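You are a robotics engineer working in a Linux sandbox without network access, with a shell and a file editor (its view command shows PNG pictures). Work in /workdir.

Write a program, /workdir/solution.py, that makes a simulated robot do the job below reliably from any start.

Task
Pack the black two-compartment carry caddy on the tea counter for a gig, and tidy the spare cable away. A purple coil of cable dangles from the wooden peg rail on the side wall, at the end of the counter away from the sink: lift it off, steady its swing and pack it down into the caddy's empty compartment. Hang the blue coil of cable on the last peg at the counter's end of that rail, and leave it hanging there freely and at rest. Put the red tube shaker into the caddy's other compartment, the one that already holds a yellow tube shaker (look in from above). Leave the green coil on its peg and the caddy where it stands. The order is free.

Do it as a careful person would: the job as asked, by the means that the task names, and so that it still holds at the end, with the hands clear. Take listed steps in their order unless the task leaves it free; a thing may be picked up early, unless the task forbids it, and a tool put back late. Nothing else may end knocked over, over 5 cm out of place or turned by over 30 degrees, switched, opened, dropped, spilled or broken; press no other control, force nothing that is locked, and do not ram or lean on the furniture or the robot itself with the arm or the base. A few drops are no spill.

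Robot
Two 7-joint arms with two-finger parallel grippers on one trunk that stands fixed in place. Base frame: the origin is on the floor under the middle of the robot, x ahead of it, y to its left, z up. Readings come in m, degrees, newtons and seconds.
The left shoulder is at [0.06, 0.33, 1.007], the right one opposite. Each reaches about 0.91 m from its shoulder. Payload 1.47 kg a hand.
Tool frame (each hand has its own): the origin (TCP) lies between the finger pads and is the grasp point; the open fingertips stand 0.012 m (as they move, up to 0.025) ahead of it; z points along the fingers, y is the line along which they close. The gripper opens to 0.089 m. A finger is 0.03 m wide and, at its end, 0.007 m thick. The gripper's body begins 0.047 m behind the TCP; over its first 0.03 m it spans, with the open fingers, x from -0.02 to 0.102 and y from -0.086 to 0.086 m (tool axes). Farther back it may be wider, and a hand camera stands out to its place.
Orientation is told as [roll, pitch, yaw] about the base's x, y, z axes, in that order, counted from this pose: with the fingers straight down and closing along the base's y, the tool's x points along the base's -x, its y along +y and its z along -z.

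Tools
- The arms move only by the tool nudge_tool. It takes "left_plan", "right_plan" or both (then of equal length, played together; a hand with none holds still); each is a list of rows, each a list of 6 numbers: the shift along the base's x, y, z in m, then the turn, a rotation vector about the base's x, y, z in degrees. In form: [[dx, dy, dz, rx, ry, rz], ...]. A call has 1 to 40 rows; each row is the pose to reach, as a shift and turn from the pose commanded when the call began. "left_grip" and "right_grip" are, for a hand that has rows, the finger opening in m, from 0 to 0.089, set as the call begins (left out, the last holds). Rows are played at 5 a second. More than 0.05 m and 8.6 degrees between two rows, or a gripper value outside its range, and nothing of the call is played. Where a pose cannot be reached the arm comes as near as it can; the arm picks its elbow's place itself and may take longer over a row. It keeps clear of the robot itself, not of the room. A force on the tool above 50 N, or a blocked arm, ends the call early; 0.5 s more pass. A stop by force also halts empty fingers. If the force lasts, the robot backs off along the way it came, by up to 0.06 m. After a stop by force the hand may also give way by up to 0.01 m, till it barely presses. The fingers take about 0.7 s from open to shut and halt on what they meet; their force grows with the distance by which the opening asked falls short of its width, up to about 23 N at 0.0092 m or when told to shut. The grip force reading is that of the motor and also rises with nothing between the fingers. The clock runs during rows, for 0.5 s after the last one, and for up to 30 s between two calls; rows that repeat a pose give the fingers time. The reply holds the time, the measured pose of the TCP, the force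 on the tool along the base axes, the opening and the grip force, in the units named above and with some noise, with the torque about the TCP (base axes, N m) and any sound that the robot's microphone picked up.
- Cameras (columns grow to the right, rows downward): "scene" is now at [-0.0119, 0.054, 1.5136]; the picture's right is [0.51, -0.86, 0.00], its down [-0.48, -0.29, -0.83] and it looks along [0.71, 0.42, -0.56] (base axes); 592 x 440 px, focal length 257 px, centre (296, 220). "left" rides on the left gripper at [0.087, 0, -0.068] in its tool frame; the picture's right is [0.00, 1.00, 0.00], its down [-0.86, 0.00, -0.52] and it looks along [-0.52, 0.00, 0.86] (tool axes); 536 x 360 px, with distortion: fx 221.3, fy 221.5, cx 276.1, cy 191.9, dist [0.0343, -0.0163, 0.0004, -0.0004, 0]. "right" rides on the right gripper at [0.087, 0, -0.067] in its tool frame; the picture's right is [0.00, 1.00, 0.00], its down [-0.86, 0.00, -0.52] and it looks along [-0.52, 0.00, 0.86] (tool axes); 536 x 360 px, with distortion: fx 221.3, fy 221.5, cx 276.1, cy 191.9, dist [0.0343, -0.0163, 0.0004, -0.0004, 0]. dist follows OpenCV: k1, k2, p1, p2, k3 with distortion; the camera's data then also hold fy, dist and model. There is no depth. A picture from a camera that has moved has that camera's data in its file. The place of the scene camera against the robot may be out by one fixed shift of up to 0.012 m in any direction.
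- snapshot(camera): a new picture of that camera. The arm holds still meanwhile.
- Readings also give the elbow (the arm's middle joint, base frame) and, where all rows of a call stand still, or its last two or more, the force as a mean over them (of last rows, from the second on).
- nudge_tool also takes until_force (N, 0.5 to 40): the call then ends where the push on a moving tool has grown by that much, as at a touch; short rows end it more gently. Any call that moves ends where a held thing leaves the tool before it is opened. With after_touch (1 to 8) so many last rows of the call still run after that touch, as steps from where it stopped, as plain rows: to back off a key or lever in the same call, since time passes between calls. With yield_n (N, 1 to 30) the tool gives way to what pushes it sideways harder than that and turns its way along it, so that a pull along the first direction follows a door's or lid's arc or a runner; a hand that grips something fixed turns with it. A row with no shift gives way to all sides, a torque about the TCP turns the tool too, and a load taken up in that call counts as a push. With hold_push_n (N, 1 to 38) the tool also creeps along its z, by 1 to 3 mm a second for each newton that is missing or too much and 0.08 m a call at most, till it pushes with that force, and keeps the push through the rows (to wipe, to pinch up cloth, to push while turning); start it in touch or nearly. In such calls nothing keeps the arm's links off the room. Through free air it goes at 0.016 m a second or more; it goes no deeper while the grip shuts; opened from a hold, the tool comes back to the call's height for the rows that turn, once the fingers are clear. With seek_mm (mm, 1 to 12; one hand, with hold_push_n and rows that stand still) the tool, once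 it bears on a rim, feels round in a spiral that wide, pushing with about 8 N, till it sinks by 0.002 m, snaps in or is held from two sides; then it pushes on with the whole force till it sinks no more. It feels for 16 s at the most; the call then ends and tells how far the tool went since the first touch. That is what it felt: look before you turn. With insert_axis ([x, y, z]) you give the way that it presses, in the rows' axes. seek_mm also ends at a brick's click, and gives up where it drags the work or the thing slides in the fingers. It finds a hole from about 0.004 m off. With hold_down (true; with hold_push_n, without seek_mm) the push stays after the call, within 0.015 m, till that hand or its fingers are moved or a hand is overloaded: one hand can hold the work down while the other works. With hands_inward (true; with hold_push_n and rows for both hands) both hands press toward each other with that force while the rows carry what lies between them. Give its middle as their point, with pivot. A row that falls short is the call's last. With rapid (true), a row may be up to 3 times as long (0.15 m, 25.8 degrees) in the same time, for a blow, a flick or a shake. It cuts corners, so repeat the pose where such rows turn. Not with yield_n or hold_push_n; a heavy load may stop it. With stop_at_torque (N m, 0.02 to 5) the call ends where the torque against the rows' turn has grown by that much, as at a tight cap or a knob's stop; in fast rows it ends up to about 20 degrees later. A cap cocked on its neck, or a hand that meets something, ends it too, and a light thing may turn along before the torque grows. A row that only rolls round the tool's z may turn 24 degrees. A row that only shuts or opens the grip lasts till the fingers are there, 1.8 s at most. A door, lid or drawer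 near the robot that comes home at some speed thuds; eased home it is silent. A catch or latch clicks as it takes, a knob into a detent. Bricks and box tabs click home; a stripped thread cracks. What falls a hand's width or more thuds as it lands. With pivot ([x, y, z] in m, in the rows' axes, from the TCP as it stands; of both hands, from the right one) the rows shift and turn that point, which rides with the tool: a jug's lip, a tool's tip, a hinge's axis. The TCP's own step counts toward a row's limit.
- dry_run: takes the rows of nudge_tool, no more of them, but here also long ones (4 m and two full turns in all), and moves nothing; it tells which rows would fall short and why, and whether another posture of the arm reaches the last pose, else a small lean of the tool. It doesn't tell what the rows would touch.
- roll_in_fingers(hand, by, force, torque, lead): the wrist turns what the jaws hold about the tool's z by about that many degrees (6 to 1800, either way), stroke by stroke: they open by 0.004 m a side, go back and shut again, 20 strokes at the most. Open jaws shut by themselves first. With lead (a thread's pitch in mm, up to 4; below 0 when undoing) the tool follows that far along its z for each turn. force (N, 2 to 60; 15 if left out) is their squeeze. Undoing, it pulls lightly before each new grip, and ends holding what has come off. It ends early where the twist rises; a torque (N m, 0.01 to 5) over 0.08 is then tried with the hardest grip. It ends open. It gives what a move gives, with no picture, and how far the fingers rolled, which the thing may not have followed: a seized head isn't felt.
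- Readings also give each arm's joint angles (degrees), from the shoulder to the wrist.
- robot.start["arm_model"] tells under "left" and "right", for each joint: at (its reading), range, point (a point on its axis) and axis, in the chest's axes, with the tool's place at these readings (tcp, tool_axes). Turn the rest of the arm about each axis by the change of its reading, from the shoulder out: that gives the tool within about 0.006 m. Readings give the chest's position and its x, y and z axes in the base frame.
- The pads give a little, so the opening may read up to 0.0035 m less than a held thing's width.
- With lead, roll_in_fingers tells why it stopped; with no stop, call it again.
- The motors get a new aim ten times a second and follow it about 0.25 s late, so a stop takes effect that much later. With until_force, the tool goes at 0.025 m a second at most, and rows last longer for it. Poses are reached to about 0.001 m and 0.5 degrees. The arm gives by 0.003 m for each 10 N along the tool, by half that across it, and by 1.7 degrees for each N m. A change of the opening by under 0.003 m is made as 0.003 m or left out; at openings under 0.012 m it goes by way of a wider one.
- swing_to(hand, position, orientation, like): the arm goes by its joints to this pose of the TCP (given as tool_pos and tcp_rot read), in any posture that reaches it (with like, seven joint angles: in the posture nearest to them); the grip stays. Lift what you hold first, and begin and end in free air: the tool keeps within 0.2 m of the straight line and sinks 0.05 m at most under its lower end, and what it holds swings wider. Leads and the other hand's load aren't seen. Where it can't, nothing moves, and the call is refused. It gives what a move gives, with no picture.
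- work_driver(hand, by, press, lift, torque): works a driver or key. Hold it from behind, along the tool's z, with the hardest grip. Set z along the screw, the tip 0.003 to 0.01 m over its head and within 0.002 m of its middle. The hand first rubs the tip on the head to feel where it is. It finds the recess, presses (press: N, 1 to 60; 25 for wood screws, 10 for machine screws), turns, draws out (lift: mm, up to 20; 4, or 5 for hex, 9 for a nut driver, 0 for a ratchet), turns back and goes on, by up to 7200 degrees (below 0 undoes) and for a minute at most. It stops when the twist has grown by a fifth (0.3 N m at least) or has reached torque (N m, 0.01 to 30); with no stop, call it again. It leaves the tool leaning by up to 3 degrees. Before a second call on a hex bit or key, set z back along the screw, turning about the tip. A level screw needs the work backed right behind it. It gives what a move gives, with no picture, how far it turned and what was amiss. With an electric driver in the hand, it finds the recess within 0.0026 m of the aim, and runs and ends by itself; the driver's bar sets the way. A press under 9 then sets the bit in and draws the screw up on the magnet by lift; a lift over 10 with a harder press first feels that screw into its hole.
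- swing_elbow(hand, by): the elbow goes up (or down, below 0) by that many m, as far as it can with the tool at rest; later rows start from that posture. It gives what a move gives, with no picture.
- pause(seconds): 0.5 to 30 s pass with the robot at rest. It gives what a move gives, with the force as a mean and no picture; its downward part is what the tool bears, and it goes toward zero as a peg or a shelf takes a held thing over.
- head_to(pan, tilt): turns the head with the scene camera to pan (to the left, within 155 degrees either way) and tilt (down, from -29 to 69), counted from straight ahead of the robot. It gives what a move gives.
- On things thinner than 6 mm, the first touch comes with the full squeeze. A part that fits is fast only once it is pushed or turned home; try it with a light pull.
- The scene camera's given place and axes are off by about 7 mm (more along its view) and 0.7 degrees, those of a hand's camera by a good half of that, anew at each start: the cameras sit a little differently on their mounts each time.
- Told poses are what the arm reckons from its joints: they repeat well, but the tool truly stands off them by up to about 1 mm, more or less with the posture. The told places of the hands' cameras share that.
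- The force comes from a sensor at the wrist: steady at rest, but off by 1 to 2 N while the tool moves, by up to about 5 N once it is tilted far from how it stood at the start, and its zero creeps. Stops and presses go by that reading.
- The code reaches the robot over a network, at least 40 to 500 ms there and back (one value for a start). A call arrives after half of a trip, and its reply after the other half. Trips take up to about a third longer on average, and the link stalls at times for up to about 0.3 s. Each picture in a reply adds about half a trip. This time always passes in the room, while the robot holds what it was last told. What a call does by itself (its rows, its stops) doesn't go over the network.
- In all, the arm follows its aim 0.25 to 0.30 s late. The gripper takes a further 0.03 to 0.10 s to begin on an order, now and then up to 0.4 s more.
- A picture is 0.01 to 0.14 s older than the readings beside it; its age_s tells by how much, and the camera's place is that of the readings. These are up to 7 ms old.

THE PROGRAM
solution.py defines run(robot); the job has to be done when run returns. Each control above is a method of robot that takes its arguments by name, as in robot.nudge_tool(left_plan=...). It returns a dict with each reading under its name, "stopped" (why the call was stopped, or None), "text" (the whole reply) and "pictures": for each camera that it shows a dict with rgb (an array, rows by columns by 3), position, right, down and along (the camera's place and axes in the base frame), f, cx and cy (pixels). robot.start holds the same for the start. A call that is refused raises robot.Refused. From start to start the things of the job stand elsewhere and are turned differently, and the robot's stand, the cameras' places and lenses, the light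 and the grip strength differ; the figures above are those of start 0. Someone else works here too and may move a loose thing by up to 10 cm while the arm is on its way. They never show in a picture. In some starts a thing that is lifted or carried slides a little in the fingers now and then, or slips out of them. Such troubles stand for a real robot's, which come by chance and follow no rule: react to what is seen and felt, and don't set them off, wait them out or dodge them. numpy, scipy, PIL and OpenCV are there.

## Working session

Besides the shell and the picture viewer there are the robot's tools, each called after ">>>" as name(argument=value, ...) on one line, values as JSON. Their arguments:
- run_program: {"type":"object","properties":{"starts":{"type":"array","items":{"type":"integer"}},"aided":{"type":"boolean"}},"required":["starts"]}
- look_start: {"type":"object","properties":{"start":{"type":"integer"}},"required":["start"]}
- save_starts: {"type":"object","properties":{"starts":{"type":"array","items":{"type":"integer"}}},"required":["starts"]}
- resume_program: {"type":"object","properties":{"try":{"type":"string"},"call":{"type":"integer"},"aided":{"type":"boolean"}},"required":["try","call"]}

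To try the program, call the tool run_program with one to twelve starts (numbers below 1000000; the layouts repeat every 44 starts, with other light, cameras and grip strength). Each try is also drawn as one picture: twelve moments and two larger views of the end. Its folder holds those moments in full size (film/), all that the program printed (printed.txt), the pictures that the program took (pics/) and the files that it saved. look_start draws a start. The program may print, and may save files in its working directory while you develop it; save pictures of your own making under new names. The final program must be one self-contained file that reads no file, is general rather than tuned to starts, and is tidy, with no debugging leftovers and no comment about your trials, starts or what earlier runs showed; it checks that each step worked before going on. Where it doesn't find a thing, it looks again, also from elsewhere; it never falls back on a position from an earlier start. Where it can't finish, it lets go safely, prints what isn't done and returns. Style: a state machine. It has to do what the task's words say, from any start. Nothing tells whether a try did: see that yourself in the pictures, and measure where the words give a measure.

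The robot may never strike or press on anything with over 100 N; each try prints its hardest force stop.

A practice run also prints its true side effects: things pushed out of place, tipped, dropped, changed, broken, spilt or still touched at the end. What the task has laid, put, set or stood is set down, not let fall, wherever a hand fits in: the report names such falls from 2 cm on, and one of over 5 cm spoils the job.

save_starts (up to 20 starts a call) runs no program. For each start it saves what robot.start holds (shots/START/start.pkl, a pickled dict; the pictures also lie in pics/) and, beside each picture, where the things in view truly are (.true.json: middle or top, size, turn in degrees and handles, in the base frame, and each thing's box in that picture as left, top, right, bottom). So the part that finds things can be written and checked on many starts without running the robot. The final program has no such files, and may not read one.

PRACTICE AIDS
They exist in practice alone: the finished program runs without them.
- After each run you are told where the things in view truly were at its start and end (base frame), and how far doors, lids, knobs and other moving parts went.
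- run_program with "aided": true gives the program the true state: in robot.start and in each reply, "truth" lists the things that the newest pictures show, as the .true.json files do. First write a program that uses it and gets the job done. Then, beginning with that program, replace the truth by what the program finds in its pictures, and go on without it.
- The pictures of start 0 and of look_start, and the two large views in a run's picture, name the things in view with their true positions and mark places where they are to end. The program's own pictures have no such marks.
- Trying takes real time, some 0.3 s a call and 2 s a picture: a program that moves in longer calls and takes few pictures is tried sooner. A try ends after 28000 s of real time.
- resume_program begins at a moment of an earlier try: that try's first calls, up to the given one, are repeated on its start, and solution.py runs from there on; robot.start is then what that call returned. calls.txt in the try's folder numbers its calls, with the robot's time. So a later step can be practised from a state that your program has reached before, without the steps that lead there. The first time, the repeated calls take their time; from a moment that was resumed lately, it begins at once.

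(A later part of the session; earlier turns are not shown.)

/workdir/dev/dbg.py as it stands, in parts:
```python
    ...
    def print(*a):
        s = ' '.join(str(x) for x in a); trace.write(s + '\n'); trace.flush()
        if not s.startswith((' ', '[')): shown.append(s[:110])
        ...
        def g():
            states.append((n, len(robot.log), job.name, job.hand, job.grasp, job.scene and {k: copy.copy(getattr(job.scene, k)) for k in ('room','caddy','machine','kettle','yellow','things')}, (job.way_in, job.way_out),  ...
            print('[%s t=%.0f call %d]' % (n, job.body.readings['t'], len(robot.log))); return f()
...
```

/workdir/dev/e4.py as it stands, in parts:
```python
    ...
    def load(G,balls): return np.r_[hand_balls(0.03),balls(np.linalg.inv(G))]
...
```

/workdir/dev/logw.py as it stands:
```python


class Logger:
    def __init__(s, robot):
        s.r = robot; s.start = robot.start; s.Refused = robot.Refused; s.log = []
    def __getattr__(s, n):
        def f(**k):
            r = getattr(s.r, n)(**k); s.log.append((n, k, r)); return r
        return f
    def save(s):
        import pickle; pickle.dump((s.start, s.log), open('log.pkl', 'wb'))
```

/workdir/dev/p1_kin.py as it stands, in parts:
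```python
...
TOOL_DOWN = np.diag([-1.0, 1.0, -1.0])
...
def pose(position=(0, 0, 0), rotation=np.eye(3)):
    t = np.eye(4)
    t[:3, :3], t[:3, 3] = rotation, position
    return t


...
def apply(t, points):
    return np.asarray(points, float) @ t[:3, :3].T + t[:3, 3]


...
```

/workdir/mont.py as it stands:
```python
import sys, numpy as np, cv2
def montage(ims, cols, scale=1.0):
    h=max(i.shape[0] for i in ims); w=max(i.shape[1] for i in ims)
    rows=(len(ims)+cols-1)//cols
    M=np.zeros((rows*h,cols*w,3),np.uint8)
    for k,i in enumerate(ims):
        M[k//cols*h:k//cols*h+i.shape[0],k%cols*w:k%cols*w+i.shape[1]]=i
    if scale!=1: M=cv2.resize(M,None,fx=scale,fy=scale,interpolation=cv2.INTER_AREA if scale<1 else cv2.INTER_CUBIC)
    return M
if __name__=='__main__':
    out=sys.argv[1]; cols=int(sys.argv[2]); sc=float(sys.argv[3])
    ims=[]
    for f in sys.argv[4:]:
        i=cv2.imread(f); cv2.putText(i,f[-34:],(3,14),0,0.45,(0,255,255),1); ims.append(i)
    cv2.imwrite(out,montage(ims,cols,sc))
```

>>> run_program(starts=[0,1,2,3,40,10], aided=true)

```text
start 0: the program ran to its end; ended at 408 s after 123 calls; force stops 0; side effects: none; picture: runs/013_start0/film.png
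truly, at the start (base frame, m): coiled cable middle [0.37, 0.546, 1.297], turned 0.0 degrees; coiled cable middle [0.58, 0.401, 0.921], turned 180.0 degrees; right cable peg top [0.37, 0.505, 1.374], turned 0.0 degrees; tube shaker middle [0.737, 0.42, 0.97], turned 24.0 degrees; carry caddy middle [0.583, 0.091, 1.015], turned 90.0 degrees
truly, at the end (base frame, m): coiled cable middle [0.537, 0.09, 1.0], turned 92.0 degrees; caddy top [0.525, 0.091, 0.914], turned 90.0 degrees; tube shaker middle [0.638, 0.142, 0.974], turned 138.0 degrees; carry caddy middle [0.583, 0.091, 1.015], turned 90.0 degrees; coffee machine pod lever middle [0.785, 0.211, 1.145], turned to -0.0 degrees (shut 0.0, open 95.0); tube shaker middle [0.668, -0.043, 0.974], turned 0.0 degrees
truly, parts that move: coffee machine pod lever turns from 0 (shut) to 95 (open) degrees: -0 at the start, -0 to -0 on the way, -0 at the end; kettle switch turns from 0 (shut) to 14 (open) degrees: -0 at the start, -0 to -0 on the way, -0 at the end; kettle lid turns from 0 (shut) to 82 (open) degrees: -0 at the start, -0 to -0 on the way, -0 at the end; coffee machine brew button slides from 0 (shut) to 2 (open) mm: -0 at the start, -0 to -0 on the way, -0 at the end; top tea counter drawer slides from 0 (shut) to 475 (open) mm: 0 at the start, 0 to 0 on the way, 0 at the end; second tea counter drawer slides from 0 (shut) to 475 (open) mm: 0 at the start, 0 to 0 on the way, 0 at the end
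done

start 1: the program ran to its end; ended at 246 s after 87 calls; force stops 0; side effects: none; picture: runs/013_start1/film.png
truly, at the start (base frame, m): coiled cable middle [0.719, 0.054, 1.297], turned -45.0 degrees; coiled cable middle [0.762, -0.199, 0.921], turned 135.0 degrees; right cable peg top [0.689, 0.025, 1.374], turned -45.0 degrees; tube shaker middle [0.897, -0.287, 0.97], turned -78.0 degrees; coiled cable middle [0.393, 0.379, 1.297], turned -45.0 degrees; carry caddy middle [0.545, -0.421, 1.015], turned 45.0 degrees; tube shaker middle [0.51, -0.575, 0.974], turned -45.0 degrees
truly, at the end (base frame, m): coiled cable middle [0.515, -0.391, 1.002], turned 106.0 degrees; caddy top [0.504, -0.38, 0.914], turned 45.0 degrees; coiled cable middle [0.706, 0.043, 1.302], turned 135.0 degrees; right cable peg top [0.689, 0.025, 1.374], turned -45.0 degrees; tube shaker middle [0.573, -0.48, 0.974], turned 27.0 degrees; coiled cable middle [0.393, 0.379, 1.297], turned -45.0 degrees; carry caddy middle [0.545, -0.421, 1.015], turned 45.0 degrees; coffee machine pod lever middle [0.773, -0.479, 1.145], turned to -0.0 degrees (shut 0.0, open 95.0); tube shaker middle [0.51, -0.576, 0.974], turned -45.0 degrees; coffee machine middle [0.839, -0.544, 1.022], turned -135.0 degrees
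truly, parts that move: coffee machine pod lever turns from 0 (shut) to 95 (open) degrees: -0 at the start, -0 to -0 on the way, -0 at the end; kettle switch turns from 0 (shut) to 14 (open) degrees: -0 at the start, -0 to -0 on the way, -0 at the end; kettle lid turns from 0 (shut) to 82 (open) degrees: -0 at the start, -0 to -0 on the way, -0 at the end; coffee machine brew button slides from 0 (shut) to 2 (open) mm: -0 at the start, -0 to -0 on the way, -0 at the end; top tea counter drawer slides from 0 (shut) to 475 (open) mm: 0 at the start, 0 to 0 on the way, 0 at the end; second tea counter drawer slides from 0 (shut) to 475 (open) mm: 0 at the start, 0 to 0 on the way, 0 at the end
done

start 2: the program ran to its end; ended at 315 s after 99 calls; force stops 0; side effects: none; picture: runs/013_start2/film.png
truly, at the start (base frame, m): coiled cable middle [0.37, 0.496, 1.297], turned 0.0 degrees; coiled cable middle [0.58, 0.279, 0.921], turned 180.0 degrees; right cable peg top [0.37, 0.455, 1.374], turned 0.0 degrees; tube shaker middle [0.725, 0.325, 0.97], turned -7.0 degrees
truly, at the end (base frame, m): coiled cable middle [0.538, -0.025, 1.002], turned 96.0 degrees; caddy top [0.525, -0.031, 0.914], turned 90.0 degrees; coiled cable middle [0.371, 0.487, 1.3], turned -180.0 degrees; right cable peg top [0.37, 0.455, 1.374], turned 0.0 degrees; tube shaker middle [0.659, 0.012, 0.974], turned -22.0 degrees; caddy top [0.642, -0.031, 0.914], turned 90.0 degrees; carry caddy middle [0.584, -0.031, 1.015], turned 90.0 degrees; coffee machine pod lever middle [0.785, 0.089, 1.145], turned to -0.0 degrees (shut 0.0, open 95.0); tube shaker middle [0.668, -0.165, 0.974], turned 0.0 degrees
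truly, parts that move: coffee machine pod lever turns from 0 (shut) to 95 (open) degrees: -0 at the start, -0 to -0 on the way, -0 at the end; kettle switch turns from 0 (shut) to 14 (open) degrees: -0 at the start, -0 to -0 on the way, -0 at the end; kettle lid turns from 0 (shut) to 82 (open) degrees: -0 at the start, -0 to -0 on the way, -0 at the end; coffee machine brew button slides from 0 (shut) to 2 (open) mm: -0 at the start, -0 to -0 on the way, -0 at the end; top tea counter drawer slides from 0 (shut) to 475 (open) mm: 0 at the start, 0 to 0 on the way, 0 at the end; second tea counter drawer slides from 0 (shut) to 475 (open) mm: 0 at the start, 0 to 0 on the way, 0 at the end
done

start 3: the program ran to its end; ended at 334 s after 111 calls; force stops 0; side effects: none; picture: runs/013_start3/film.png
truly, at the start (base frame, m): coiled cable middle [0.719, 0.054, 1.297], turned -45.0 degrees; caddy top [0.435, -0.448, 0.914], turned 45.0 degrees; coiled cable middle [0.674, -0.26, 0.921], turned -50.0 degrees; right cable peg top [0.689, 0.025, 1.374], turned -45.0 degrees; tube shaker middle [0.768, -0.413, 0.97], turned -50.0 degrees; coiled cable middle [0.393, 0.379, 1.297], turned -45.0 degrees; carry caddy middle [0.477, -0.489, 1.015], turned 45.0 degrees; tube shaker middle [0.441, -0.644, 0.974], turned -45.0 degrees; coffee machine pod lever middle [0.704, -0.548, 1.145], turned to -0.0 degrees (shut 0.0, open 95.0)
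truly, at the end (base frame, m): coiled cable middle [0.451, -0.459, 1.005], turned 75.0 degrees; caddy top [0.436, -0.448, 0.914], turned 45.0 degrees; coiled cable middle [0.704, 0.039, 1.301], turned -46.0 degrees; right cable peg top [0.689, 0.025, 1.374], turned -45.0 degrees; tube shaker middle [0.49, -0.524, 0.974], turned 127.0 degrees; coiled cable middle [0.393, 0.379, 1.297], turned -45.0 degrees; carry caddy middle [0.477, -0.49, 1.015], turned 45.0 degrees; coffee machine pod lever middle [0.704, -0.548, 1.145], turned to -0.0 degrees (shut 0.0, open 95.0); tube shaker middle [0.441, -0.644, 0.974], turned -45.0 degrees
truly, parts that move: coffee machine pod lever turns from 0 (shut) to 95 (open) degrees: -0 at the start, -0 to -0 on the way, -0 at the end; kettle lid turns from 0 (shut) to 82 (open) degrees: -0 at the start, -0 to -0 on the way, -0 at the end; kettle switch turns from 0 (shut) to 14 (open) degrees: -0 at the start, -0 to -0 on the way, -0 at the end; coffee machine brew button slides from 0 (shut) to 2 (open) mm: -0 at the start, -0 to -0 on the way, -0 at the end; top tea counter drawer slides from 0 (shut) to 475 (open) mm: 0 at the start, 0 to 0 on the way, 0 at the end; second tea counter drawer slides from 0 (shut) to 475 (open) mm: 0 at the start, 0 to 0 on the way, 0 at the end
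take (red): stopped in row 6 (right hand): the held thing left the tool; the commanded pose is now the measure | done

start 40: the program ran to its end; ended at 470 s after 134 calls; force stops 0; side effects: none; picture: runs/013_start40/film.png
truly, at the start (base frame, m): coiled cable middle [0.47, 0.496, 1.297], turned 0.0 degrees; coiled cable middle [0.678, 0.409, 0.921], turned 130.0 degrees; tube shaker middle [0.891, 0.265, 0.97], turned 132.0 degrees
truly, at the end (base frame, m): coiled cable middle [0.676, 0.025, 0.999], turned 90.0 degrees; caddy top [0.662, 0.011, 0.914], turned 90.0 degrees; coiled cable middle [0.47, 0.484, 1.301], turned 180.0 degrees; right cable peg top [0.47, 0.455, 1.374], turned 0.0 degrees; tube shaker middle [0.827, 0.238, 0.934], turned -39.0 degrees; carry caddy middle [0.721, 0.01, 1.015], turned 90.0 degrees; tube shaker middle [0.805, -0.124, 0.974], turned 0.0 degrees
truly, parts that move: coffee machine pod lever turns from 0 (shut) to 95 (open) degrees: -0 at the start, -0 to -0 on the way, -0 at the end; kettle switch turns from 0 (shut) to 14 (open) degrees: -0 at the start, -0 to -0 on the way, -0 at the end; coffee machine brew button slides from 0 (shut) to 2 (open) mm: -0 at the start, -0 to -0 on the way, -0 at the end; top tea counter drawer slides from 0 (shut) to 475 (open) mm: 0 at the start, 0 to 0 on the way, 0 at the end; kettle lid turns from 0 (shut) to 82 (open) degrees: -0 at the start, -0 to -0 on the way, -0 at the end; second tea counter drawer slides from 0 (shut) to 475 (open) mm: 0 at the start, 0 to 0 on the way, 0 at the end
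carry (red): stopped in row 9 (left hand): the held thing left the tool; the commanded pose is now the measure | carry (red): stopped in row 10 (left hand): the held thing left the tool; the commanded pose is now the measur | no arm reaches the red thing with a grasp that is of use | ..5.. | not done: the red shaker isn't in the yellow shaker's compartment

start 10: the program ran to its end; ended at 477 s after 139 calls; force stops 0; side effects: none; picture: runs/013_start10/film.png
truly, at the start (base frame, m): coiled cable middle [0.47, 0.546, 1.297], turned 0.0 degrees; coiled cable middle [0.68, 0.347, 0.921], turned 180.0 degrees; tube shaker middle [0.846, 0.357, 0.97], turned -59.0 degrees; coiled cable middle [0.01, 0.546, 1.297], turned 0.0 degrees
truly, at the end (base frame, m): coiled cable middle [0.634, 0.047, 0.999], turned 105.0 degrees; caddy top [0.625, 0.037, 0.914], turned 90.0 degrees; coiled cable middle [0.473, 0.539, 1.298], turned 176.0 degrees; right cable peg top [0.47, 0.505, 1.374], turned 0.0 degrees; tube shaker middle [0.759, 0.169, 0.974], turned -77.0 degrees; carry caddy middle [0.683, 0.037, 1.015], turned 90.0 degrees; coffee machine pod lever middle [0.885, 0.157, 1.145], turned to -0.0 degrees (shut 0.0, open 95.0); tube shaker middle [0.768, -0.097, 0.974], turned 0.0 degrees
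truly, parts that move: coffee machine pod lever turns from 0 (shut) to 95 (open) degrees: -0 at the start, -0 to -0 on the way, -0 at the end; kettle lid turns from 0 (shut) to 82 (open) degrees: -0 at the start, -0 to -0 on the way, -0 at the end; top tea counter drawer slides from 0 (shut) to 475 (open) mm: 0 at the start, 0 to 0 on the way, 0 at the end; second tea counter drawer slides from 0 (shut) to 475 (open) mm: 0 at the start, 0 to 0 on the way, 0 at the end; kettle switch turns from 0 (shut) to 14 (open) degrees: -0 at the start, -0 to -0 on the way, -0 at the end; coffee machine brew button slides from 0 (shut) to 2 (open) mm: -0 at the start, -0 to -0 on the way, -0 at the end
carry (red): the left arm has no free way there | done
```

```bash
cd /workdir/dev && cat > r6.py <<'E'
from dl import *
import glob
for f in sorted(sum([glob.glob('../runs/'+a+'*') for a in sys.argv[1:]],[])):
    st,log,states=pickle.load(open(f+'/log.pkl','rb')); last=st
    for j,s in enumerate(states):
        if s[0]=='take' and s[2]=='red':
            h=s[3]; g=s[4]; end=next((x[1] for x in states[j:] if x[0] in('release','choose','finish')),len(log))
            print(f[8:],'tilt %.0f d %.3f'%(np.degrees(np.arccos(-g[2,2])),0.06-g[2,3]),'ideal',np.round(1000*np.linalg.inv(g)[:3,3]))
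            line=''
            for i in range(s[1],end):
                n,k,r=log[i]
                if h+'_opening' in r:
                    last=r
                    if r[h+'_opening']<0.06: line+=' %.1f/%.0f'%(1000*r[h+'_opening'],r[h+'_grasp_force'])+('LOST' if 'left the tool' in (r['stopped'] or '') else '')
                elif 'truth' in r and k['camera']==h:
                    T=pose(last[h+'_tool_pos'],Rotation.from_euler('xyz',last[h+'_tcp_rot'],degrees=True).as_matrix()@TOOL_DOWN)
                    c=[(apply(np.linalg.inv(T),t['centre']),t['tilt']) for t in r['truth'] if t['name']=='tube shaker']
                    c=[x for x in c if np.linalg.norm(x[0])<0.09]
                    if c: line+=' %s%d'%(np.round(1000*c[0][0]).astype(int).tolist(),c[0][1])
            print('    ',line)
E
python3 r6.py 013; sed -n '/plan red/,$p' ../runs/013_start40/trace.txt | grep -v choose | cut -c1-100 | tr '\n' ';' 
```

```text
013_start0 tilt 20 d 0.018 ideal [14.  0. 39.]
      [18, 0, 38]0 48.0/23 48.0/22 48.0/23 48.0/23 [18, 0, 38]1 48.0/22 [18, 0, 38]1 48.0/23 48.0/23
013_start0 tilt 0 d 0.018 ideal [-0.  0. 42.]
      [2, -2, 42]0 48.0/22 48.0/23 48.0/23 48.0/23 [2, 0, 43]0 48.0/23 47.2/22 [2, 0, 42]18 47.2/22 [2, 0, 43]15 47.2/22 47.2/22 47.2/21 47.2/21
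013_start1 tilt 45 d 0.018 ideal [-30.  -0.  30.]
      [-28, 0, 33]0 47.6/28 47.6/28 47.6/28 47.6/28 [-28, 0, 33]0 47.6/28 47.6/28 [-28, 1, 32]2 47.6/28 47.6/28 47.6/28
013_start10 tilt 30 d 0.018 ideal [21.  0. 36.]
      [24, 1, 35]0 48.1/28 48.1/28 48.1/28 48.1/28 [23, -1, 35]0 48.1/28 48.1/28 48.1/28 [24, -2, 36]0 48.1/27 48.1/28
013_start10 tilt 20 d 0.005 ideal [19.  0. 52.]
      [21, 2, 51]0 48.1/28 48.1/28 48.1/28 48.1/27 [21, -1, 52]0 48.1/28 48.1/27 48.1/28 [20, -1, 52]0 48.1/28 48.1/27 [21, -1, 52]0 48.1/28 48.1/28
013_start10 tilt 20 d 0.005 ideal [19.  0. 52.]
      [22, 2, 51]0 48.1/28 48.1/28 48.1/27 48.1/28 [21, -1, 52]0 48.1/28 48.1/28 48.1/28 [21, -1, 52]18 48.1/28 48.1/27 48.1/28
013_start2 tilt 10 d 0.018 ideal [-7. -0. 41.]
      [-8, -2, 41]0 48.1/24 48.1/24 48.1/24 48.1/24 [-8, 1, 42]0 48.1/24 48.1/24 [-8, -1, 42]18 48.1/24 48.1/24 48.1/24
013_start3 tilt 45 d 0.018 ideal [30.  0. 30.]
      [27, -3, 33]0 47.3/20 47.3/20 19.2/3LOST 0.0/16
013_start3 tilt 45 d 0.018 ideal [30.  0. 30.]
      [30, -2, 30]0 46.8/20 46.8/20 46.8/19 46.8/20 [30, -1, 29]0 46.8/20 46.8/20 46.8/20 [34, 2, 32]18 46.8/20 [33, 1, 33]16 46.8/20 46.8/20 46.8/20
013_start40 tilt 60 d 0.018 ideal [36.  0. 21.]
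      [36, 3, 20]0 47.6/28 46.7/28 46.7/28 46.7/28 [51, 1, 30]0 46.7/28 46.7/28 46.7/28 [51, 1, 30]0 46.7/27 46.7/27 46.7/27
013_start40 tilt 30 d 0.005 ideal [-27.  -0.  48.]
      [-28, 2, 48]0 46.7/28 46.7/29 46.7/28 46.7/28 [-27, -1, 48]0 0.0/21LOST 0.0/22
013_start40 tilt 75 d 0.018 ideal [41.  0. 11.]
      [39, 2, 10]90 48.0/27 48.0/28 48.0/27 48.0/28 [39, 1, 13]90 0.0/21LOST 0.0/21
   plan red None inf;   detour 4.85 0.58 left left;[approach t=198 call 61];   approach [-1. -7.  0.];   approach [-0.  0.  0.];[take t=237 call 68];   there 0.12 0.98;   width 0.0476;[steady t=257 call 74];   in hand: not seen;[carry t=259 call 76];   in hand [ 9. -0.  5.] [-0.  4.  0.];[lower t=272 call 80];   lower True 0.0173 0 [-0.2 -0.3  0.3];   lower True 0.0173 0 [-0.4 -0.5  0.7];[release t=279 call 83];   rest [ 18.   8. -17.] False;   rest [-0.  0.  0.] False;[plan t=292 call 89];   plan red left 4.85;[approach t=292 call 89];   approach [-20.  -5.   0.];   approach [-0.  0.  0.];[take t=332 call 95];   there 0.38 0.86;   width 0.0467;[steady t=349 call 101];   in hand: not seen;[carry t=351 call 103];carry (red): stopped in row 9 (left hand): the held thing left the tool; the commanded pose is now t;[recover t=362 call 104];[plan t=365 call 107];   plan red None inf;   detour 4.85 1.23 left left;[approach t=365 call 107];   approach [1. 0. 0.];[take t=396 call 111];   there 0.89 0.91;   width 0.048;[steady t=415 call 117];   in hand [-1. -0. -1.] [0. 3. 0.];[carry t=417 call 119];carry (red): stopped in row 10 (left hand): the held thing left the tool; the commanded pose is now ;[recover t=424 call 120];[plan t=427 call 123];   plan red None inf;   detour 4.85 inf None left;no arm reaches the red thing with a grasp that is of use;[search t=427 call 123];[plan t=450 call 129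];   plan red None inf;   detour 4.85 inf None left;no arm reaches the red thing with a grasp that is of use;[inspect t=450 call 129];[finish t=469 call 134];not done: the red shaker isn't in the yellow shaker's compartment;
```

```bash
cd /workdir; ls; ls dev; wc -l dev/p*.py; cat dev/build.sh
```

```text
dev
mont.py
pics
reach.py
runs
shots
solution.py
start0
tab.py
body.py
build.sh
c1.py
c2.py
c3.py
c4.py
c5.py
c6.py
c7.py
c8.py
dbg.py
dl.py
e1.py
e2.py
e3.py
e4.py
e5.py
fake.py
lay.py
layouts.pkl
lib.py
logw.py
m1.py
m2.py
m3.py
p1_kin.py
p2_plan.py
p3_world.py
p4_see.py
p5_body.py
p6_scene.py
p7_job.py
r1.py
r2.py
r3.py
r4.py
r5.py
r6.py
s1.py
s2.py
sh.py
t1.py
t2.py
t3.py
viz.py
xlib.py
  177 dev/p1_kin.py
  321 dev/p2_plan.py
  253 dev/p3_world.py
  369 dev/p4_see.py
  101 dev/p5_body.py
  155 dev/p6_scene.py
  408 dev/p7_job.py
 1784 total
cd /workdir/dev; cat p1_kin.py p2_plan.py p3_world.py p4_see.py p5_body.py p6_scene.py p7_job.py > lib.py
if [ "$1" = final ]; then cp lib.py ../solution.py; else cat lib.py logw.py dbg.py > ../solution.py; fi
```

```bash
cd /workdir/dev; cat p1_kin.py p2_plan.py
```

```text
from functools import partial

import cv2
import numpy as np
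from scipy import ndimage, optimize
from scipy.spatial.transform import Rotation

X, Y, Z = np.eye(3)
TOOL_DOWN = np.diag([-1.0, 1.0, -1.0])


# ---------------------------------------------------------------- geometry

def unit(v):
    v = np.asarray(v, float)
    return v / np.maximum(np.linalg.norm(v, axis=-1, keepdims=True), 1e-12)


def turn(axis, degrees):
    """Rotation matrix (or a stack of them) about one axis."""
    x, y, z = unit(axis)
    k = np.array([[0, -z, y], [z, 0, -x], [-y, x, 0]])
    a = np.radians(np.asarray(degrees, float))[..., None, None]
    return np.eye(3) + np.sin(a) * k + (1 - np.cos(a)) * (k @ k)


def pose(position=(0, 0, 0), rotation=np.eye(3)):
    t = np.eye(4)
    t[:3, :3], t[:3, 3] = rotation, position
    return t


def frame(z, x):
    """Axes with the given z, and with x as near to the given one as can be."""
    z = unit(z)
    x = unit(np.asarray(x, float) - z * np.dot(x, z))
    return np.column_stack([x, np.cross(z, x), z])


def shifted(t, by):
    return pose(t[:3, 3] + by, t[:3, :3])


def apply(t, points):
    return np.asarray(points, float) @ t[:3, :3].T + t[:3, 3]


def difference(a, b):
    """Shift and rotation vector (degrees) that lead from pose a to pose b."""
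    return b[:3, 3] - a[:3, 3], Rotation.from_matrix(b[:3, :3] @ a[:3, :3].T).as_rotvec(degrees=True)


def between(a, b, step, angle):
    """Poses on the straight way from a (left out) to b."""
    shift, spin = difference(a, b)
    n = int(max(1, np.ceil(np.linalg.norm(shift) / step), np.ceil(np.linalg.norm(spin) / angle)))
    return [pose(a[:3, 3] + shift * s, Rotation.from_rotvec(spin * s, degrees=True).as_matrix() @ a[:3, :3])
            for s in np.arange(1, n + 1) / n]


def wrap(degrees):
    return (degrees + 180.0) % 360.0 - 180.0


# -------------------------------------------------------------- kinematics

class Arm:
    """Forward and inverse kinematics of one arm, from the robot's own arm model."""

    def __init__(self, name, model, chest):
        self.name = name
        self.limits = np.array(model["range"], float)
        points, axes = np.array(model["point"], float), unit(model["axis"])
        tool = pose(model["tcp"], Rotation.from_matrix(np.array(model["tool_axes"]).T).as_matrix())
        for i, reading in enumerate(model["at"]):
            r = turn(axes[i], -reading)
            back = pose(points[i] - r @ points[i], r)
            points[i + 1:], axes[i + 1:] = apply(back, points[i + 1:]), axes[i + 1:] @ r.T
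            tool = back @ tool
        self.mount = chest @ pose(points[1])
        self.axes = np.round(axes)
        self.points = (points - points[1]) * [1, 0, 1]
        self.tool = pose((tool[:3, 3] - points[1]) * [1, 0, 1], tool[:3, :3])
        self.side = self.axes[0, 2]

    @property
    def shoulder(self):
        return self.mount[:3, 3]

    def links(self, q):
        """Poses of the seven links and of the tool, for a stack of postures."""
        q = np.atleast_2d(q)
        out = np.empty((len(q), 8, 4, 4))
        t = self.mount
        step = np.tile(np.eye(4), (len(q), 1, 1))
        for i in range(7):
            r = turn(self.axes[i], q[:, i])
            step[:, :3, :3], step[:, :3, 3] = r, self.points[i] - r @ self.points[i]
            t = out[:, i] = t @ step
        out[:, 7] = t @ self.tool
        return out

    def tool_at(self, q):
        return self.links(q)[0, 7]

    def elbow(self, links):
        return links[:, 3, :3, :3] @ self.points[3] + links[:, 3, :3, 3]

    def jacobian(self, links):
        axes = np.einsum("nkij,kj->nki", links[:, :7, :3, :3], self.axes)
        points = np.einsum("nkij,kj->nki", links[:, :7, :3, :3], self.points) + links[:, :7, :3, 3]
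        arms = links[:, 7:, :3, 3] - points
        return np.concatenate([np.cross(axes, arms), axes], axis=2).transpose(0, 2, 1)

    def slack(self, q):
        """Degrees that are left to the nearest joint limit."""
        return np.minimum(q - self.limits[:, 0], self.limits[:, 1] - q).min(axis=-1)

    def reserve(self, targets, elbow):
        """How much farther than these tool poses the arm reaches with its elbow at this angle."""
        span = np.linalg.norm(self.points[3] + turn(self.axes[3], elbow) @ (self.points[5] - self.points[3]))
        wrist = (self.points[5] - self.tool[:3, 3]) @ self.tool[:3, :3]
        shoulder = np.einsum("...ji,...j->...i", targets[..., :3, :3], self.shoulder - targets[..., :3, 3])
        return span - np.hypot(np.linalg.norm(shoulder[..., :2], axis=-1) - np.linalg.norm(wrist[:2]), shoulder[..., 2] - wrist[2])

    def postures(self, targets, spacing=8.0):
        """All postures for a stack of tool poses, the last joint being sampled; and whose they are."""
        targets = np.linalg.inv(self.mount) @ np.reshape(targets, (-1, 4, 4))
        rolls = np.arange(-168.0, 169.0, spacing)
        owner, q7 = np.repeat(np.arange(len(targets)), len(rolls)), np.tile(rolls, len(targets))
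        r6 = targets[owner, :3, :3] @ self.tool[:3, :3].T @ turn(self.axes[6], -q7)
        wrist = targets[owner, :3, 3] + r6 @ (self.points[5] - self.tool[:3, 3])
        upper, fore = self.points[3], self.points[5] - self.points[3]
        span = np.linalg.norm(wrist, axis=1)
        a, b = upper @ fore, upper @ np.cross(self.axes[3], fore)
        cosine = (span ** 2 - upper @ upper - fore @ fore) / (2 * np.hypot(a, b))
        ok = np.abs(cosine) < 1
        owner, q7, r6, wrist, cosine = owner[ok], q7[ok], r6[ok], wrist[ok], cosine[ok]
        found = []
        for bend in (1, -1):
            q4 = np.degrees(np.arctan2(b, a) + bend * np.arccos(cosine)) % 360
            r4 = turn(self.axes[3], q4)
            u0, u = unit(upper + r4 @ fore), unit(wrist)
            v0, axis5, axis6 = np.cross(Y, u0), r4 @ self.axes[4], r6 @ self.axes[5]
            along = np.sum(axis6 * u, axis=1)
            across = axis6 - along[:, None] * u
            lean = -np.sum(axis5 * u0, axis=1) * along / (np.sum(axis5 * v0, axis=1) * np.linalg.norm(across, axis=1) + 1e-12)
            for swivel in (1, -1):
                sine = swivel * np.sqrt(np.maximum(1 - lean ** 2, 0))
                v = lean[:, None] * unit(across) + sine[:, None] * np.cross(u, unit(across))
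                r3 = np.stack([u, v, np.cross(u, v)], axis=2) @ np.stack([u0, v0, np.cross(u0, v0)], axis=1)
                r56 = (r3 @ r4).transpose(0, 2, 1) @ r6
                q5 = np.degrees(np.arctan2(-r56[:, 0, 1], r56[:, 1, 1])) * self.axes[4, 2]
                q6 = np.degrees(np.arctan2(-r56[:, 2, 0], r56[:, 2, 2])) * self.axes[5, 1]
                for s in (1, -1):
                    q1 = np.degrees(np.arctan2(s * r3[:, 1, 2], s * r3[:, 0, 2])) * self.axes[0, 2]
                    q2 = np.degrees(s * np.arccos(np.clip(r3[:, 2, 2], -1, 1))) * self.axes[1, 1]
                    q3 = np.degrees(np.arctan2(s * r3[:, 2, 1], -s * r3[:, 2, 0])) * self.axes[2, 2]
                    q = np.column_stack([q1, q2, q3, q4, q5, q6, q7])
                    ok = (np.abs(lean) < 1) & (self.slack(q) > 6)
                    found.append((q[ok], owner[ok]))
        return np.concatenate([f[0] for f in found]), np.concatenate([f[1] for f in found])

    def follow(self, q, targets, tries=5):
        """The postures nearest to q that reach the target poses, and what is missing (m)."""
        q = np.array(np.atleast_2d(q), float)
        targets = np.broadcast_to(targets, (len(q), 4, 4))
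        for attempt in range(tries + 1):
            links = self.links(q)
            spin = Rotation.from_matrix(targets[:, :3, :3] @ links[:, 7, :3, :3].transpose(0, 2, 1)).as_rotvec()
            error = np.hstack([targets[:, :3, 3] - links[:, 7, :3, 3], 0.3 * spin])
            missing = np.linalg.norm(error, axis=1)
            if attempt == tries or missing.max() < 2e-4:
                return q, missing
            j = self.jacobian(links) * np.array([1, 1, 1, 0.3, 0.3, 0.3])[:, None]
            jt = j.transpose(0, 2, 1)
            q += np.clip(np.degrees(jt @ np.linalg.solve(j @ jt + 1e-4 * np.eye(6), error[..., None]))[..., 0], -12, 12)


# --------------------------------------------------------------- clearance

# Balls that wrap the right arm (link, x, y, z, radius) with all joints at zero; the left one mirrors it.
ARM_BALLS = np.array([
    [0, 0, 0, -0.2, 0.06], [0, 0, 0, -0.1, 0.06], [0, 0, 0, 0, 0.06],
    [1, 0, 0.082, 0, 0.055], [1, 0, 0.082, 0.06, 0.05], [1, 0, 0.078, 0.115, 0.05], [1, 0, 0, 0.115, 0.056],
    [2, 0.005, 0, 0.18, 0.05], [2, 0.03, 0, 0.24, 0.048], [2, 0.0525, 0, 0.293, 0.05],
    [3, 0.0525, -0.08, 0.293, 0.05], [3, 0.015, -0.085, 0.335, 0.045], [3, -0.025, -0.075, 0.38, 0.048],
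    [3, -0.025, 0, 0.38, 0.052], [3, -0.025, 0, 0.44, 0.046],
    [4, -0.025, 0, 0.49, 0.044], [4, -0.025, -0.045, 0.53, 0.04], [4, -0.025, -0.07, 0.58, 0.036],
    [4, -0.025, -0.065, 0.6355, 0.042],
    [5, -0.025, 0, 0.6355, 0.043], [5, -0.095, 0, 0.635, 0.048], [5, -0.1, 0, 0.69, 0.044]])
MAX_OPENING = 0.089
STRETCHED = 33.0            # the elbow's angle below which the arm is too near to straight
ARM_ROOM = 0.015            # least distance from the arm's links to anything
ARM_COMFORT = 0.05
HAND_ROOM = 0.018           # least distance from the hand and its load to anything, on the way


def fingertip(opening):
    """How far the fingertips stand ahead of the grasp point."""
    return 0.012 + 0.013 * (1 - (opening / MAX_OPENING) ** 2)


def hand_balls(opening, tips=True):
    """Balls (x, y, z, radius) that wrap the gripper and its camera, in the tool's frame."""
    tip, half = fingertip(opening), opening / 2
    balls = [[0, 0, -0.16, 0.04], [0.087, 0, -0.078, 0.022], [0.055, 0, -0.1, 0.014],
             [-0.036, 0, -0.097, 0.024], [0, 0, -0.067, 0.021]]
    for s in (1, -1):
        balls += [[0, s * 0.044, -0.16, 0.014], [0, s * 0.017, -0.125, 0.036], [0, s * 0.024, -0.095, 0.029],
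                  [0, s * 0.032, -0.067, 0.021], [0, s * (half + 0.029), tip - 0.074, 0.015],
                  [0, s * (half + 0.014), tip - 0.052, 0.015]]
        balls += [[x, s * (half + 0.004), tip - back, 0.007]
                  for x in (-0.009, 0.009) for back in ((0.006, 0.02, 0.034) if tips else (0.034,))]
    return np.array(balls)


def carried(tools, balls):
    """Centres of balls that ride on a stack of poses."""
    return balls[:, :3] @ tools[:, :3, :3].transpose(0, 2, 1) + tools[:, None, :3, 3]


def box(place, low, high, rounding=0.0):
    """An obstacle: the box between two corners in the frame place, with rounded upright edges."""
    low, high = np.array(low, float), np.array(high, float)
    return place @ pose((low + high) / 2), (high - low) / 2, rounding


class Obstacles:
    def __init__(self, boxes, balls=()):
        self.boxes = boxes
        self.balls = np.array(balls, np.float32).reshape(-1, 4)

    def gap(self, centres, radii, enough=0.08):
        """Least free distance of each set of balls; centres is sets x balls x 3."""
        if not len(centres):
            return np.zeros(0)
        points = np.ascontiguousarray(centres.reshape(-1, 3).T, np.float32)
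        low, high = points.min(axis=1), points.max(axis=1)
        reach = enough + radii.max()
        distance = np.full(points.shape[1], reach, np.float32)
        for place, half, rounding in self.boxes:
            extent = np.abs(place[:3, :3]) @ half + reach
            if (place[:3, 3] - extent > high).any() or (place[:3, 3] + extent < low).any():
                continue
            inward = place[:3, :3].T
            d = np.abs(inward.astype(np.float32) @ points - (inward @ place[:3, 3:]).astype(np.float32))
            d -= (half - [rounding, rounding, 0]).astype(np.float32)[:, None]
            a, b = np.maximum(d[0], 0), np.maximum(d[1], 0)
            side = np.sqrt(a * a + b * b) + np.minimum(np.maximum(d[0], d[1]), 0) - np.float32(rounding)
            a, b = np.maximum(side, 0), np.maximum(d[2], 0)
            np.minimum(distance, np.sqrt(a * a + b * b) + np.minimum(np.maximum(side, d[2]), 0), out=distance)
        for ball in self.balls:
            if (ball[:3] - ball[3] - reach < high).all() and (ball[:3] + ball[3] + reach > low).all():
                d = points - ball[:3, None]
                np.minimum(distance, np.sqrt(d[0] * d[0] + d[1] * d[1] + d[2] * d[2]) - ball[3], out=distance)
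        return np.minimum((distance.reshape(len(centres), -1) - radii).min(axis=1), enough)

    def gap_along(self, ways, balls):
        """Least free distance of balls that ride along each way (a stack of equally many poses)."""
        if not len(ways):
            return np.zeros(0)
        tools = np.concatenate([ways[:, :1]] + [blend(ways[:, i], ways[:, i + 1], 0.015, 6)
                                                for i in range(ways.shape[1] - 1)], axis=1)
        return self.gap(carried(tools.reshape(-1, 4, 4), balls), balls[:, 3]).reshape(len(ways), -1).min(axis=1)


def blend(starts, ends, step, angle):
    """Equally many poses on each of the straight ways from starts (left out) to ends."""
    shift = ends[:, :3, 3] - starts[:, :3, 3]
    spin = Rotation.from_matrix(ends[:, :3, :3] @ starts[:, :3, :3].transpose(0, 2, 1)).as_rotvec()
    n = int(np.ceil(max(np.linalg.norm(shift, axis=1).max() / step,
                        np.degrees(np.linalg.norm(spin, axis=1).max()) / angle, 1)))
    share = (np.arange(1, n + 1) / n)[None, :, None]
    out = np.tile(np.eye(4), (len(starts), n, 1, 1))
    turns = Rotation.from_rotvec((spin[:, None] * share).reshape(-1, 3)).as_matrix().reshape(len(starts), n, 3, 3)
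    out[:, :, :3, :3] = turns @ starts[:, None, :3, :3]
    out[:, :, :3, 3] = starts[:, None, :3, 3] + shift[:, None] * share
    return out


def arm_centres(arm, links):
    own = links[:, ARM_BALLS[:, 0].astype(int)]
    return np.einsum("nkij,kj->nki", own[..., :3, :3], ARM_BALLS[:, 1:4] * [1, arm.side, 1]) + own[..., :3, 3]


# ---------------------------------------------------------------- planning

class Planner:
    """Finds moves of one arm that keep clear of the room.

    The robot follows a straight move of the tool with the least motion of its joints, and it can swing
    its elbow up or down in between. Both are played through here before they are asked for.
    """

    def __init__(self, arm, obstacles, hand):
        self.arm, self.obstacles, self.hand = arm, obstacles, hand
        self.random = np.random.default_rng(0)

    def gaps(self, ways, balls):
        """Least free distance of balls that ride along each way; below zero also where the way is out of reach."""
        gap = np.where(self.arm.reserve(ways, STRETCHED).min(axis=1) > 0.002, 1.0, -1.0)
        for part in [ways[:, i:i + 1] for i in range(ways.shape[1])] + [ways] * (ways.shape[1] > 1):
            gap[gap > 0] = np.minimum(gap[gap > 0], self.obstacles.gap_along(part[gap > 0], balls))
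        return gap

    def ease(self, links, q):
        """How freely the arm stands, in m: the least of its distances and of its joints' reserves."""
        centres, radii = arm_centres(self.arm, links), ARM_BALLS[:, 4]
        ease = np.minimum(self.obstacles.gap(centres[:, 3:], radii[3:]), 0.003 * (self.arm.slack(q) - 3))
        ease = np.minimum(ease, ARM_ROOM + 0.002 * (q[:, 3] - STRETCHED))
        coarse = self.hand[self.hand[:, 3] > 0.01]
        outer = np.concatenate([centres[:, 17:], carried(links[:, 7], coarse)], axis=1)
        reach = radii[:10, None] + np.concatenate([radii[17:], coarse[:, 3]])
        own = (np.linalg.norm(centres[:, :10, None] - outer[:, None], axis=3) - reach).min(axis=(1, 2))
        fore = (np.linalg.norm(centres[:, 13:18, None] - outer[:, None, 5:], axis=3)
                - radii[13:18, None] - coarse[:, 3]).min(axis=(1, 2))
        return np.minimum(ease, np.minimum(own - 0.012, fore))

    def glide(self, q, ends, with_hand):
        """Plays straight moves through: the postures at their ends, the arm's ease and the hand's gap."""
        tools = blend(self.arm.links(q)[:, 7], ends, 0.03, 6)
        trail, lost = [], np.zeros(len(q), bool)
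        for i in range(tools.shape[1]):
            after, missing = self.arm.follow(q, tools[:, i], 2)
            lost |= (missing > 0.002) | (np.abs(after - q).max(axis=1) > 16)
            q = after
            trail.append(q)
        ease, gap = np.full(len(q), -1.0), np.full(len(q), 1.0)
        trail = np.stack(trail, axis=1)
        lost |= (self.arm.slack(trail).min(axis=1) < 6) | (trail[:, :, 3].min(axis=1) < STRETCHED - 3)
        if not lost.all():
            trail = trail[~lost].reshape(-1, 7)
            links = self.arm.links(trail)
            ease[~lost] = self.ease(links, trail).reshape(-1, tools.shape[1]).min(axis=1)
            if with_hand:
                gaps = self.obstacles.gap(carried(links[:, 7], self.hand), self.hand[:, 3])
                gap[~lost] = gaps.reshape(-1, tools.shape[1]).min(axis=1)
        return q, ease, gap

    def swivel(self, q, wanted):
        """Plays a swing of the elbow towards the wanted postures through: postures, rise and ease."""
        first, links = q, self.arm.links(q)
        tools, heights = links[:, 7], self.arm.elbow(links)[:, 2]
        ease, going, sense = np.full(len(q), 1.0), np.ones(len(q), bool), None
        for _ in range(16):
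            free = np.linalg.svd(self.arm.jacobian(links))[2][:, -1]
            due = np.sum(free * (wanted - q), axis=1)
            after = self.arm.follow(q + 6 * np.sign(due)[:, None] * free, tools, 1)[0]
            next_links = self.arm.links(after)
            rise = self.arm.elbow(next_links)[:, 2] - self.arm.elbow(links)[:, 2]
            sense = np.sign(rise) if sense is None else sense
            going &= (np.abs(due) > 5) & (rise * sense > 0.002) & (self.arm.slack(after) > 8)
            if not going.any():
                break
            q = np.where(going[:, None], after, q)
            links = np.where(going[:, None, None, None], next_links, links)
            ease[going] = np.minimum(ease[going], self.ease(links[going], q[going]))
        rise = self.arm.elbow(links)[:, 2] - heights
        worth = np.abs(rise) > 0.012
        return np.where(worth[:, None], q, first), np.where(worth, rise, 0), np.where(worth, ease, 1.0)

    def through(self, q, ways):
        """The arm's ease along each way, begun in posture q at its first pose."""
        ease = self.ease(self.arm.links(q), q)
        for i in range(1, ways.shape[1]):
            q, part, _ = self.glide(q, ways[:, i], False)
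            ease = np.minimum(ease, part)
        return ease

    def entries(self, ways, costs, most=240):
        """Postures from which the arm can run through the ways: postures, whose they are, and their costs."""
        q, owner = self.arm.postures(ways[:, 0])
        keep = q[:, 3] > STRETCHED
        q, owner = q[keep], owner[keep]
        for i in range(1, ways.shape[1]):
            keep = np.isin(owner, self.arm.postures(ways[:, i], 12.0)[1])
            q, owner = q[keep], owner[keep]
        if len(q):
            ease = self.ease(self.arm.links(q), q)
            rank = costs[owner] + discomfort(ease) + 0.5 * self.random.random(len(q))
            keep = [i for i in np.argsort(rank)[:most] if ease[i] > ARM_ROOM]
            q, owner = q[keep], owner[keep]
        if not len(q):
            return q, owner, np.zeros(0)
        ease = self.through(q, ways[owner])
        keep = ease > ARM_ROOM
        return q[keep], owner[keep], (costs[owner] + discomfort(ease))[keep]

    def price(self, choices, most=60):
        """The cost of the best way that the arm can take at all."""
        return min(self.entries(choices.ways, choices.costs, most)[2], default=np.inf) if len(choices.costs) else np.inf

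    def step_over(self, q0, ways, costs):
        """A route of one short step, if some way begins close by and is nearly as good as any."""
        here = self.arm.tool_at(q0)
        apart = np.array([np.linalg.norm(shift) + np.linalg.norm(spin) / 300
                          for shift, spin in (difference(here, way[0]) for way in ways)])
        near = np.flatnonzero(apart < 0.09)
        if not len(near):
            return None
        q, ease, gap = self.glide(np.tile(q0, (len(near), 1)), ways[near, 0], True)
        ease = np.minimum(ease, self.through(q, ways[near]))
        cost = np.where((ease > 0.8 * ARM_ROOM) & (gap > 0.005), costs[near] + discomfort(ease) + 8 * apart[near], np.inf)
        which = near[np.argmin(cost)]
        return ([ways[which, 0]], which) if cost.min() < self.entries(ways, costs, 60)[2].min(initial=9) + 1.2 else None

    def route(self, q0, ways, costs, rounds=9, width=70):
        """Steps that lead from posture q0 to the start of one of the ways, and which way that is."""
        short = self.step_over(q0, ways, costs)
        if short:
            return short
        goals, owner, price = self.entries(ways, costs, 500)
        if not len(goals):
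            return None
        links0 = self.arm.links(q0)
        need_ease = min(ARM_ROOM, self.ease(links0, q0[None])[0] - 0.002)
        need_gap = min(HAND_ROOM, self.obstacles.gap(carried(links0[:, 7], self.hand), self.hand[:, 3])[0] - 0.002)
        price = price + np.linalg.norm(goals - q0, axis=1) / 200
        best = None
        for attempt in range(rounds):
            pick = np.argmin(price - self.random.gumbel(0, 0.15 + 0.08 * attempt, (width, len(goals))), axis=1)
            found = self.shoot(q0, goals[pick], ways[owner[pick]], 1 + (attempt + 1) // 3 + attempt // 5,
                               0.5 + 0.2 * attempt, need_ease, need_gap)
            for cost, i, steps in found:
                cost += costs[owner[pick[i]]]
                if best is None or cost < best[0]:
                    best = cost, steps, owner[pick[i]]
            if best is not None and (attempt >= 2 or best[0] < price.min() + 0.5):
                break
        return best and best[1:]

    def shoot(self, q0, goals, ways, stops, spread, need_ease, need_gap):
        """Plays random routes to the goals through; gives (cost, which, steps) for those that keep clear."""
        n = len(goals)
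        q, here = np.tile(q0, (n, 1)), self.arm.tool_at(q0)
        alive, cost = np.arange(n), np.zeros(n)
        least, least_gap, steps = np.full(n, 1.0), np.full(n, 1.0), [[] for _ in range(n)]
        scale = spread * self.random.random((n, 1))
        for leg in range(stops + 2):
            share = min(leg / (stops + 1) + (0.3 if leg == 0 else 0), 1)
            wanted = q0 + (goals[alive] - q0) * share + self.random.normal(0, 25, q.shape) * scale[alive] * (share < 1)
            if leg:
                ends = ways[alive, 0]
                if leg <= stops:
                    ends = self.arm.links(wanted)[:, 7]
                    line = here[:3, 3] + (ways[alive, 0, :3, 3] - here[:3, 3]) * share
                    mix = self.random.random((len(q), 1)) ** 2
                    ends[:, :3, 3] = (line + mix * (ends[:, :3, 3] - line)
                                      + scale[alive] * self.random.normal(0.04 * Z, 0.1, line.shape))
                shift = np.linalg.norm(ends[:, :3, 3] - self.arm.links(q)[:, 7, :3, 3], axis=1)
                after, ease, gap = self.glide(q, ends, True)
                cost[alive] += shift + np.linalg.norm(after - q, axis=1) / 400
                least[alive], least_gap[alive] = np.minimum(least[alive], ease), np.minimum(least_gap[alive], gap)
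                for i, end in zip(alive, ends):
                    steps[i].append(end)
                keep = (ease > need_ease) & (gap > need_gap)
                q, alive, wanted = after[keep], alive[keep], wanted[keep]
                if not len(q):
                    return []
            swung, rise, ease = self.swivel(q, np.where(self.random.random((len(q), 1)) < 0.6, wanted, q))
            use = (rise != 0) & (ease > need_ease)
            q = np.where(use[:, None], swung, q)
            cost[alive] += 0.12 * use
            least[alive] = np.minimum(least[alive], np.where(use, ease, 1.0))
            for i, by in zip(alive[use], rise[use]):
                steps[i].append(float(by))
        ease = self.through(q, ways[alive])
        cost[alive] += discomfort(ease) + 0.7 * discomfort(least[alive]) + 0.5 * discomfort(least_gap[alive])
        return [(cost[i], i, steps[i]) for i in alive[ease > ARM_ROOM]]

    def escape(self, q0):
        """The end of a short straight move that takes the hand out of a tight place, or None."""
        links = self.arm.links(q0)
        ends = np.tile(links[0, 7], (80, 1, 1))
        ends[:, :3, 3] += 0.08 * unit(unit(Z - links[0, 7, :3, 2]) + self.random.normal(0, 0.6, (80, 3)))
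        q, ease, gap = self.glide(np.tile(q0, (80, 1)), ends, True)
        before, after = (self.obstacles.gap(carried(tools, self.hand), self.hand[:, 3]) for tools in (links[:, 7], ends))
        ok = (ease > min(ARM_ROOM, self.ease(links, q0[None])[0] - 0.003)) & (gap > min(HAND_ROOM, before[0] - 0.002))
        return ends[np.argmax(np.where(ok, after + gap + np.minimum(ease, 0.03), -1))] if ok.any() else None

    def holds(self, q, steps, way):
        """Whether the tool steps of a route, up to the next swing of the elbow, keep clear from posture q."""
        q = q[None]
        links = self.arm.links(q)
        need_ease = min(0.7 * ARM_ROOM, self.ease(links, q)[0] - 0.004)
        need_gap = min(0.7 * HAND_ROOM, self.obstacles.gap(carried(links[:, 7], self.hand), self.hand[:, 3])[0] - 0.004)
        for step in steps:
            if isinstance(step, float):
                return True
            q, ease, gap = self.glide(q, step[None], True)
            if ease[0] < need_ease or gap[0] < need_gap:
                return False
        return self.through(q, way[None])[0] > 0.6 * ARM_ROOM


def discomfort(distance):
    return 1.5 * (1 - np.clip(distance / ARM_COMFORT, 0, 1)) ** 2
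```

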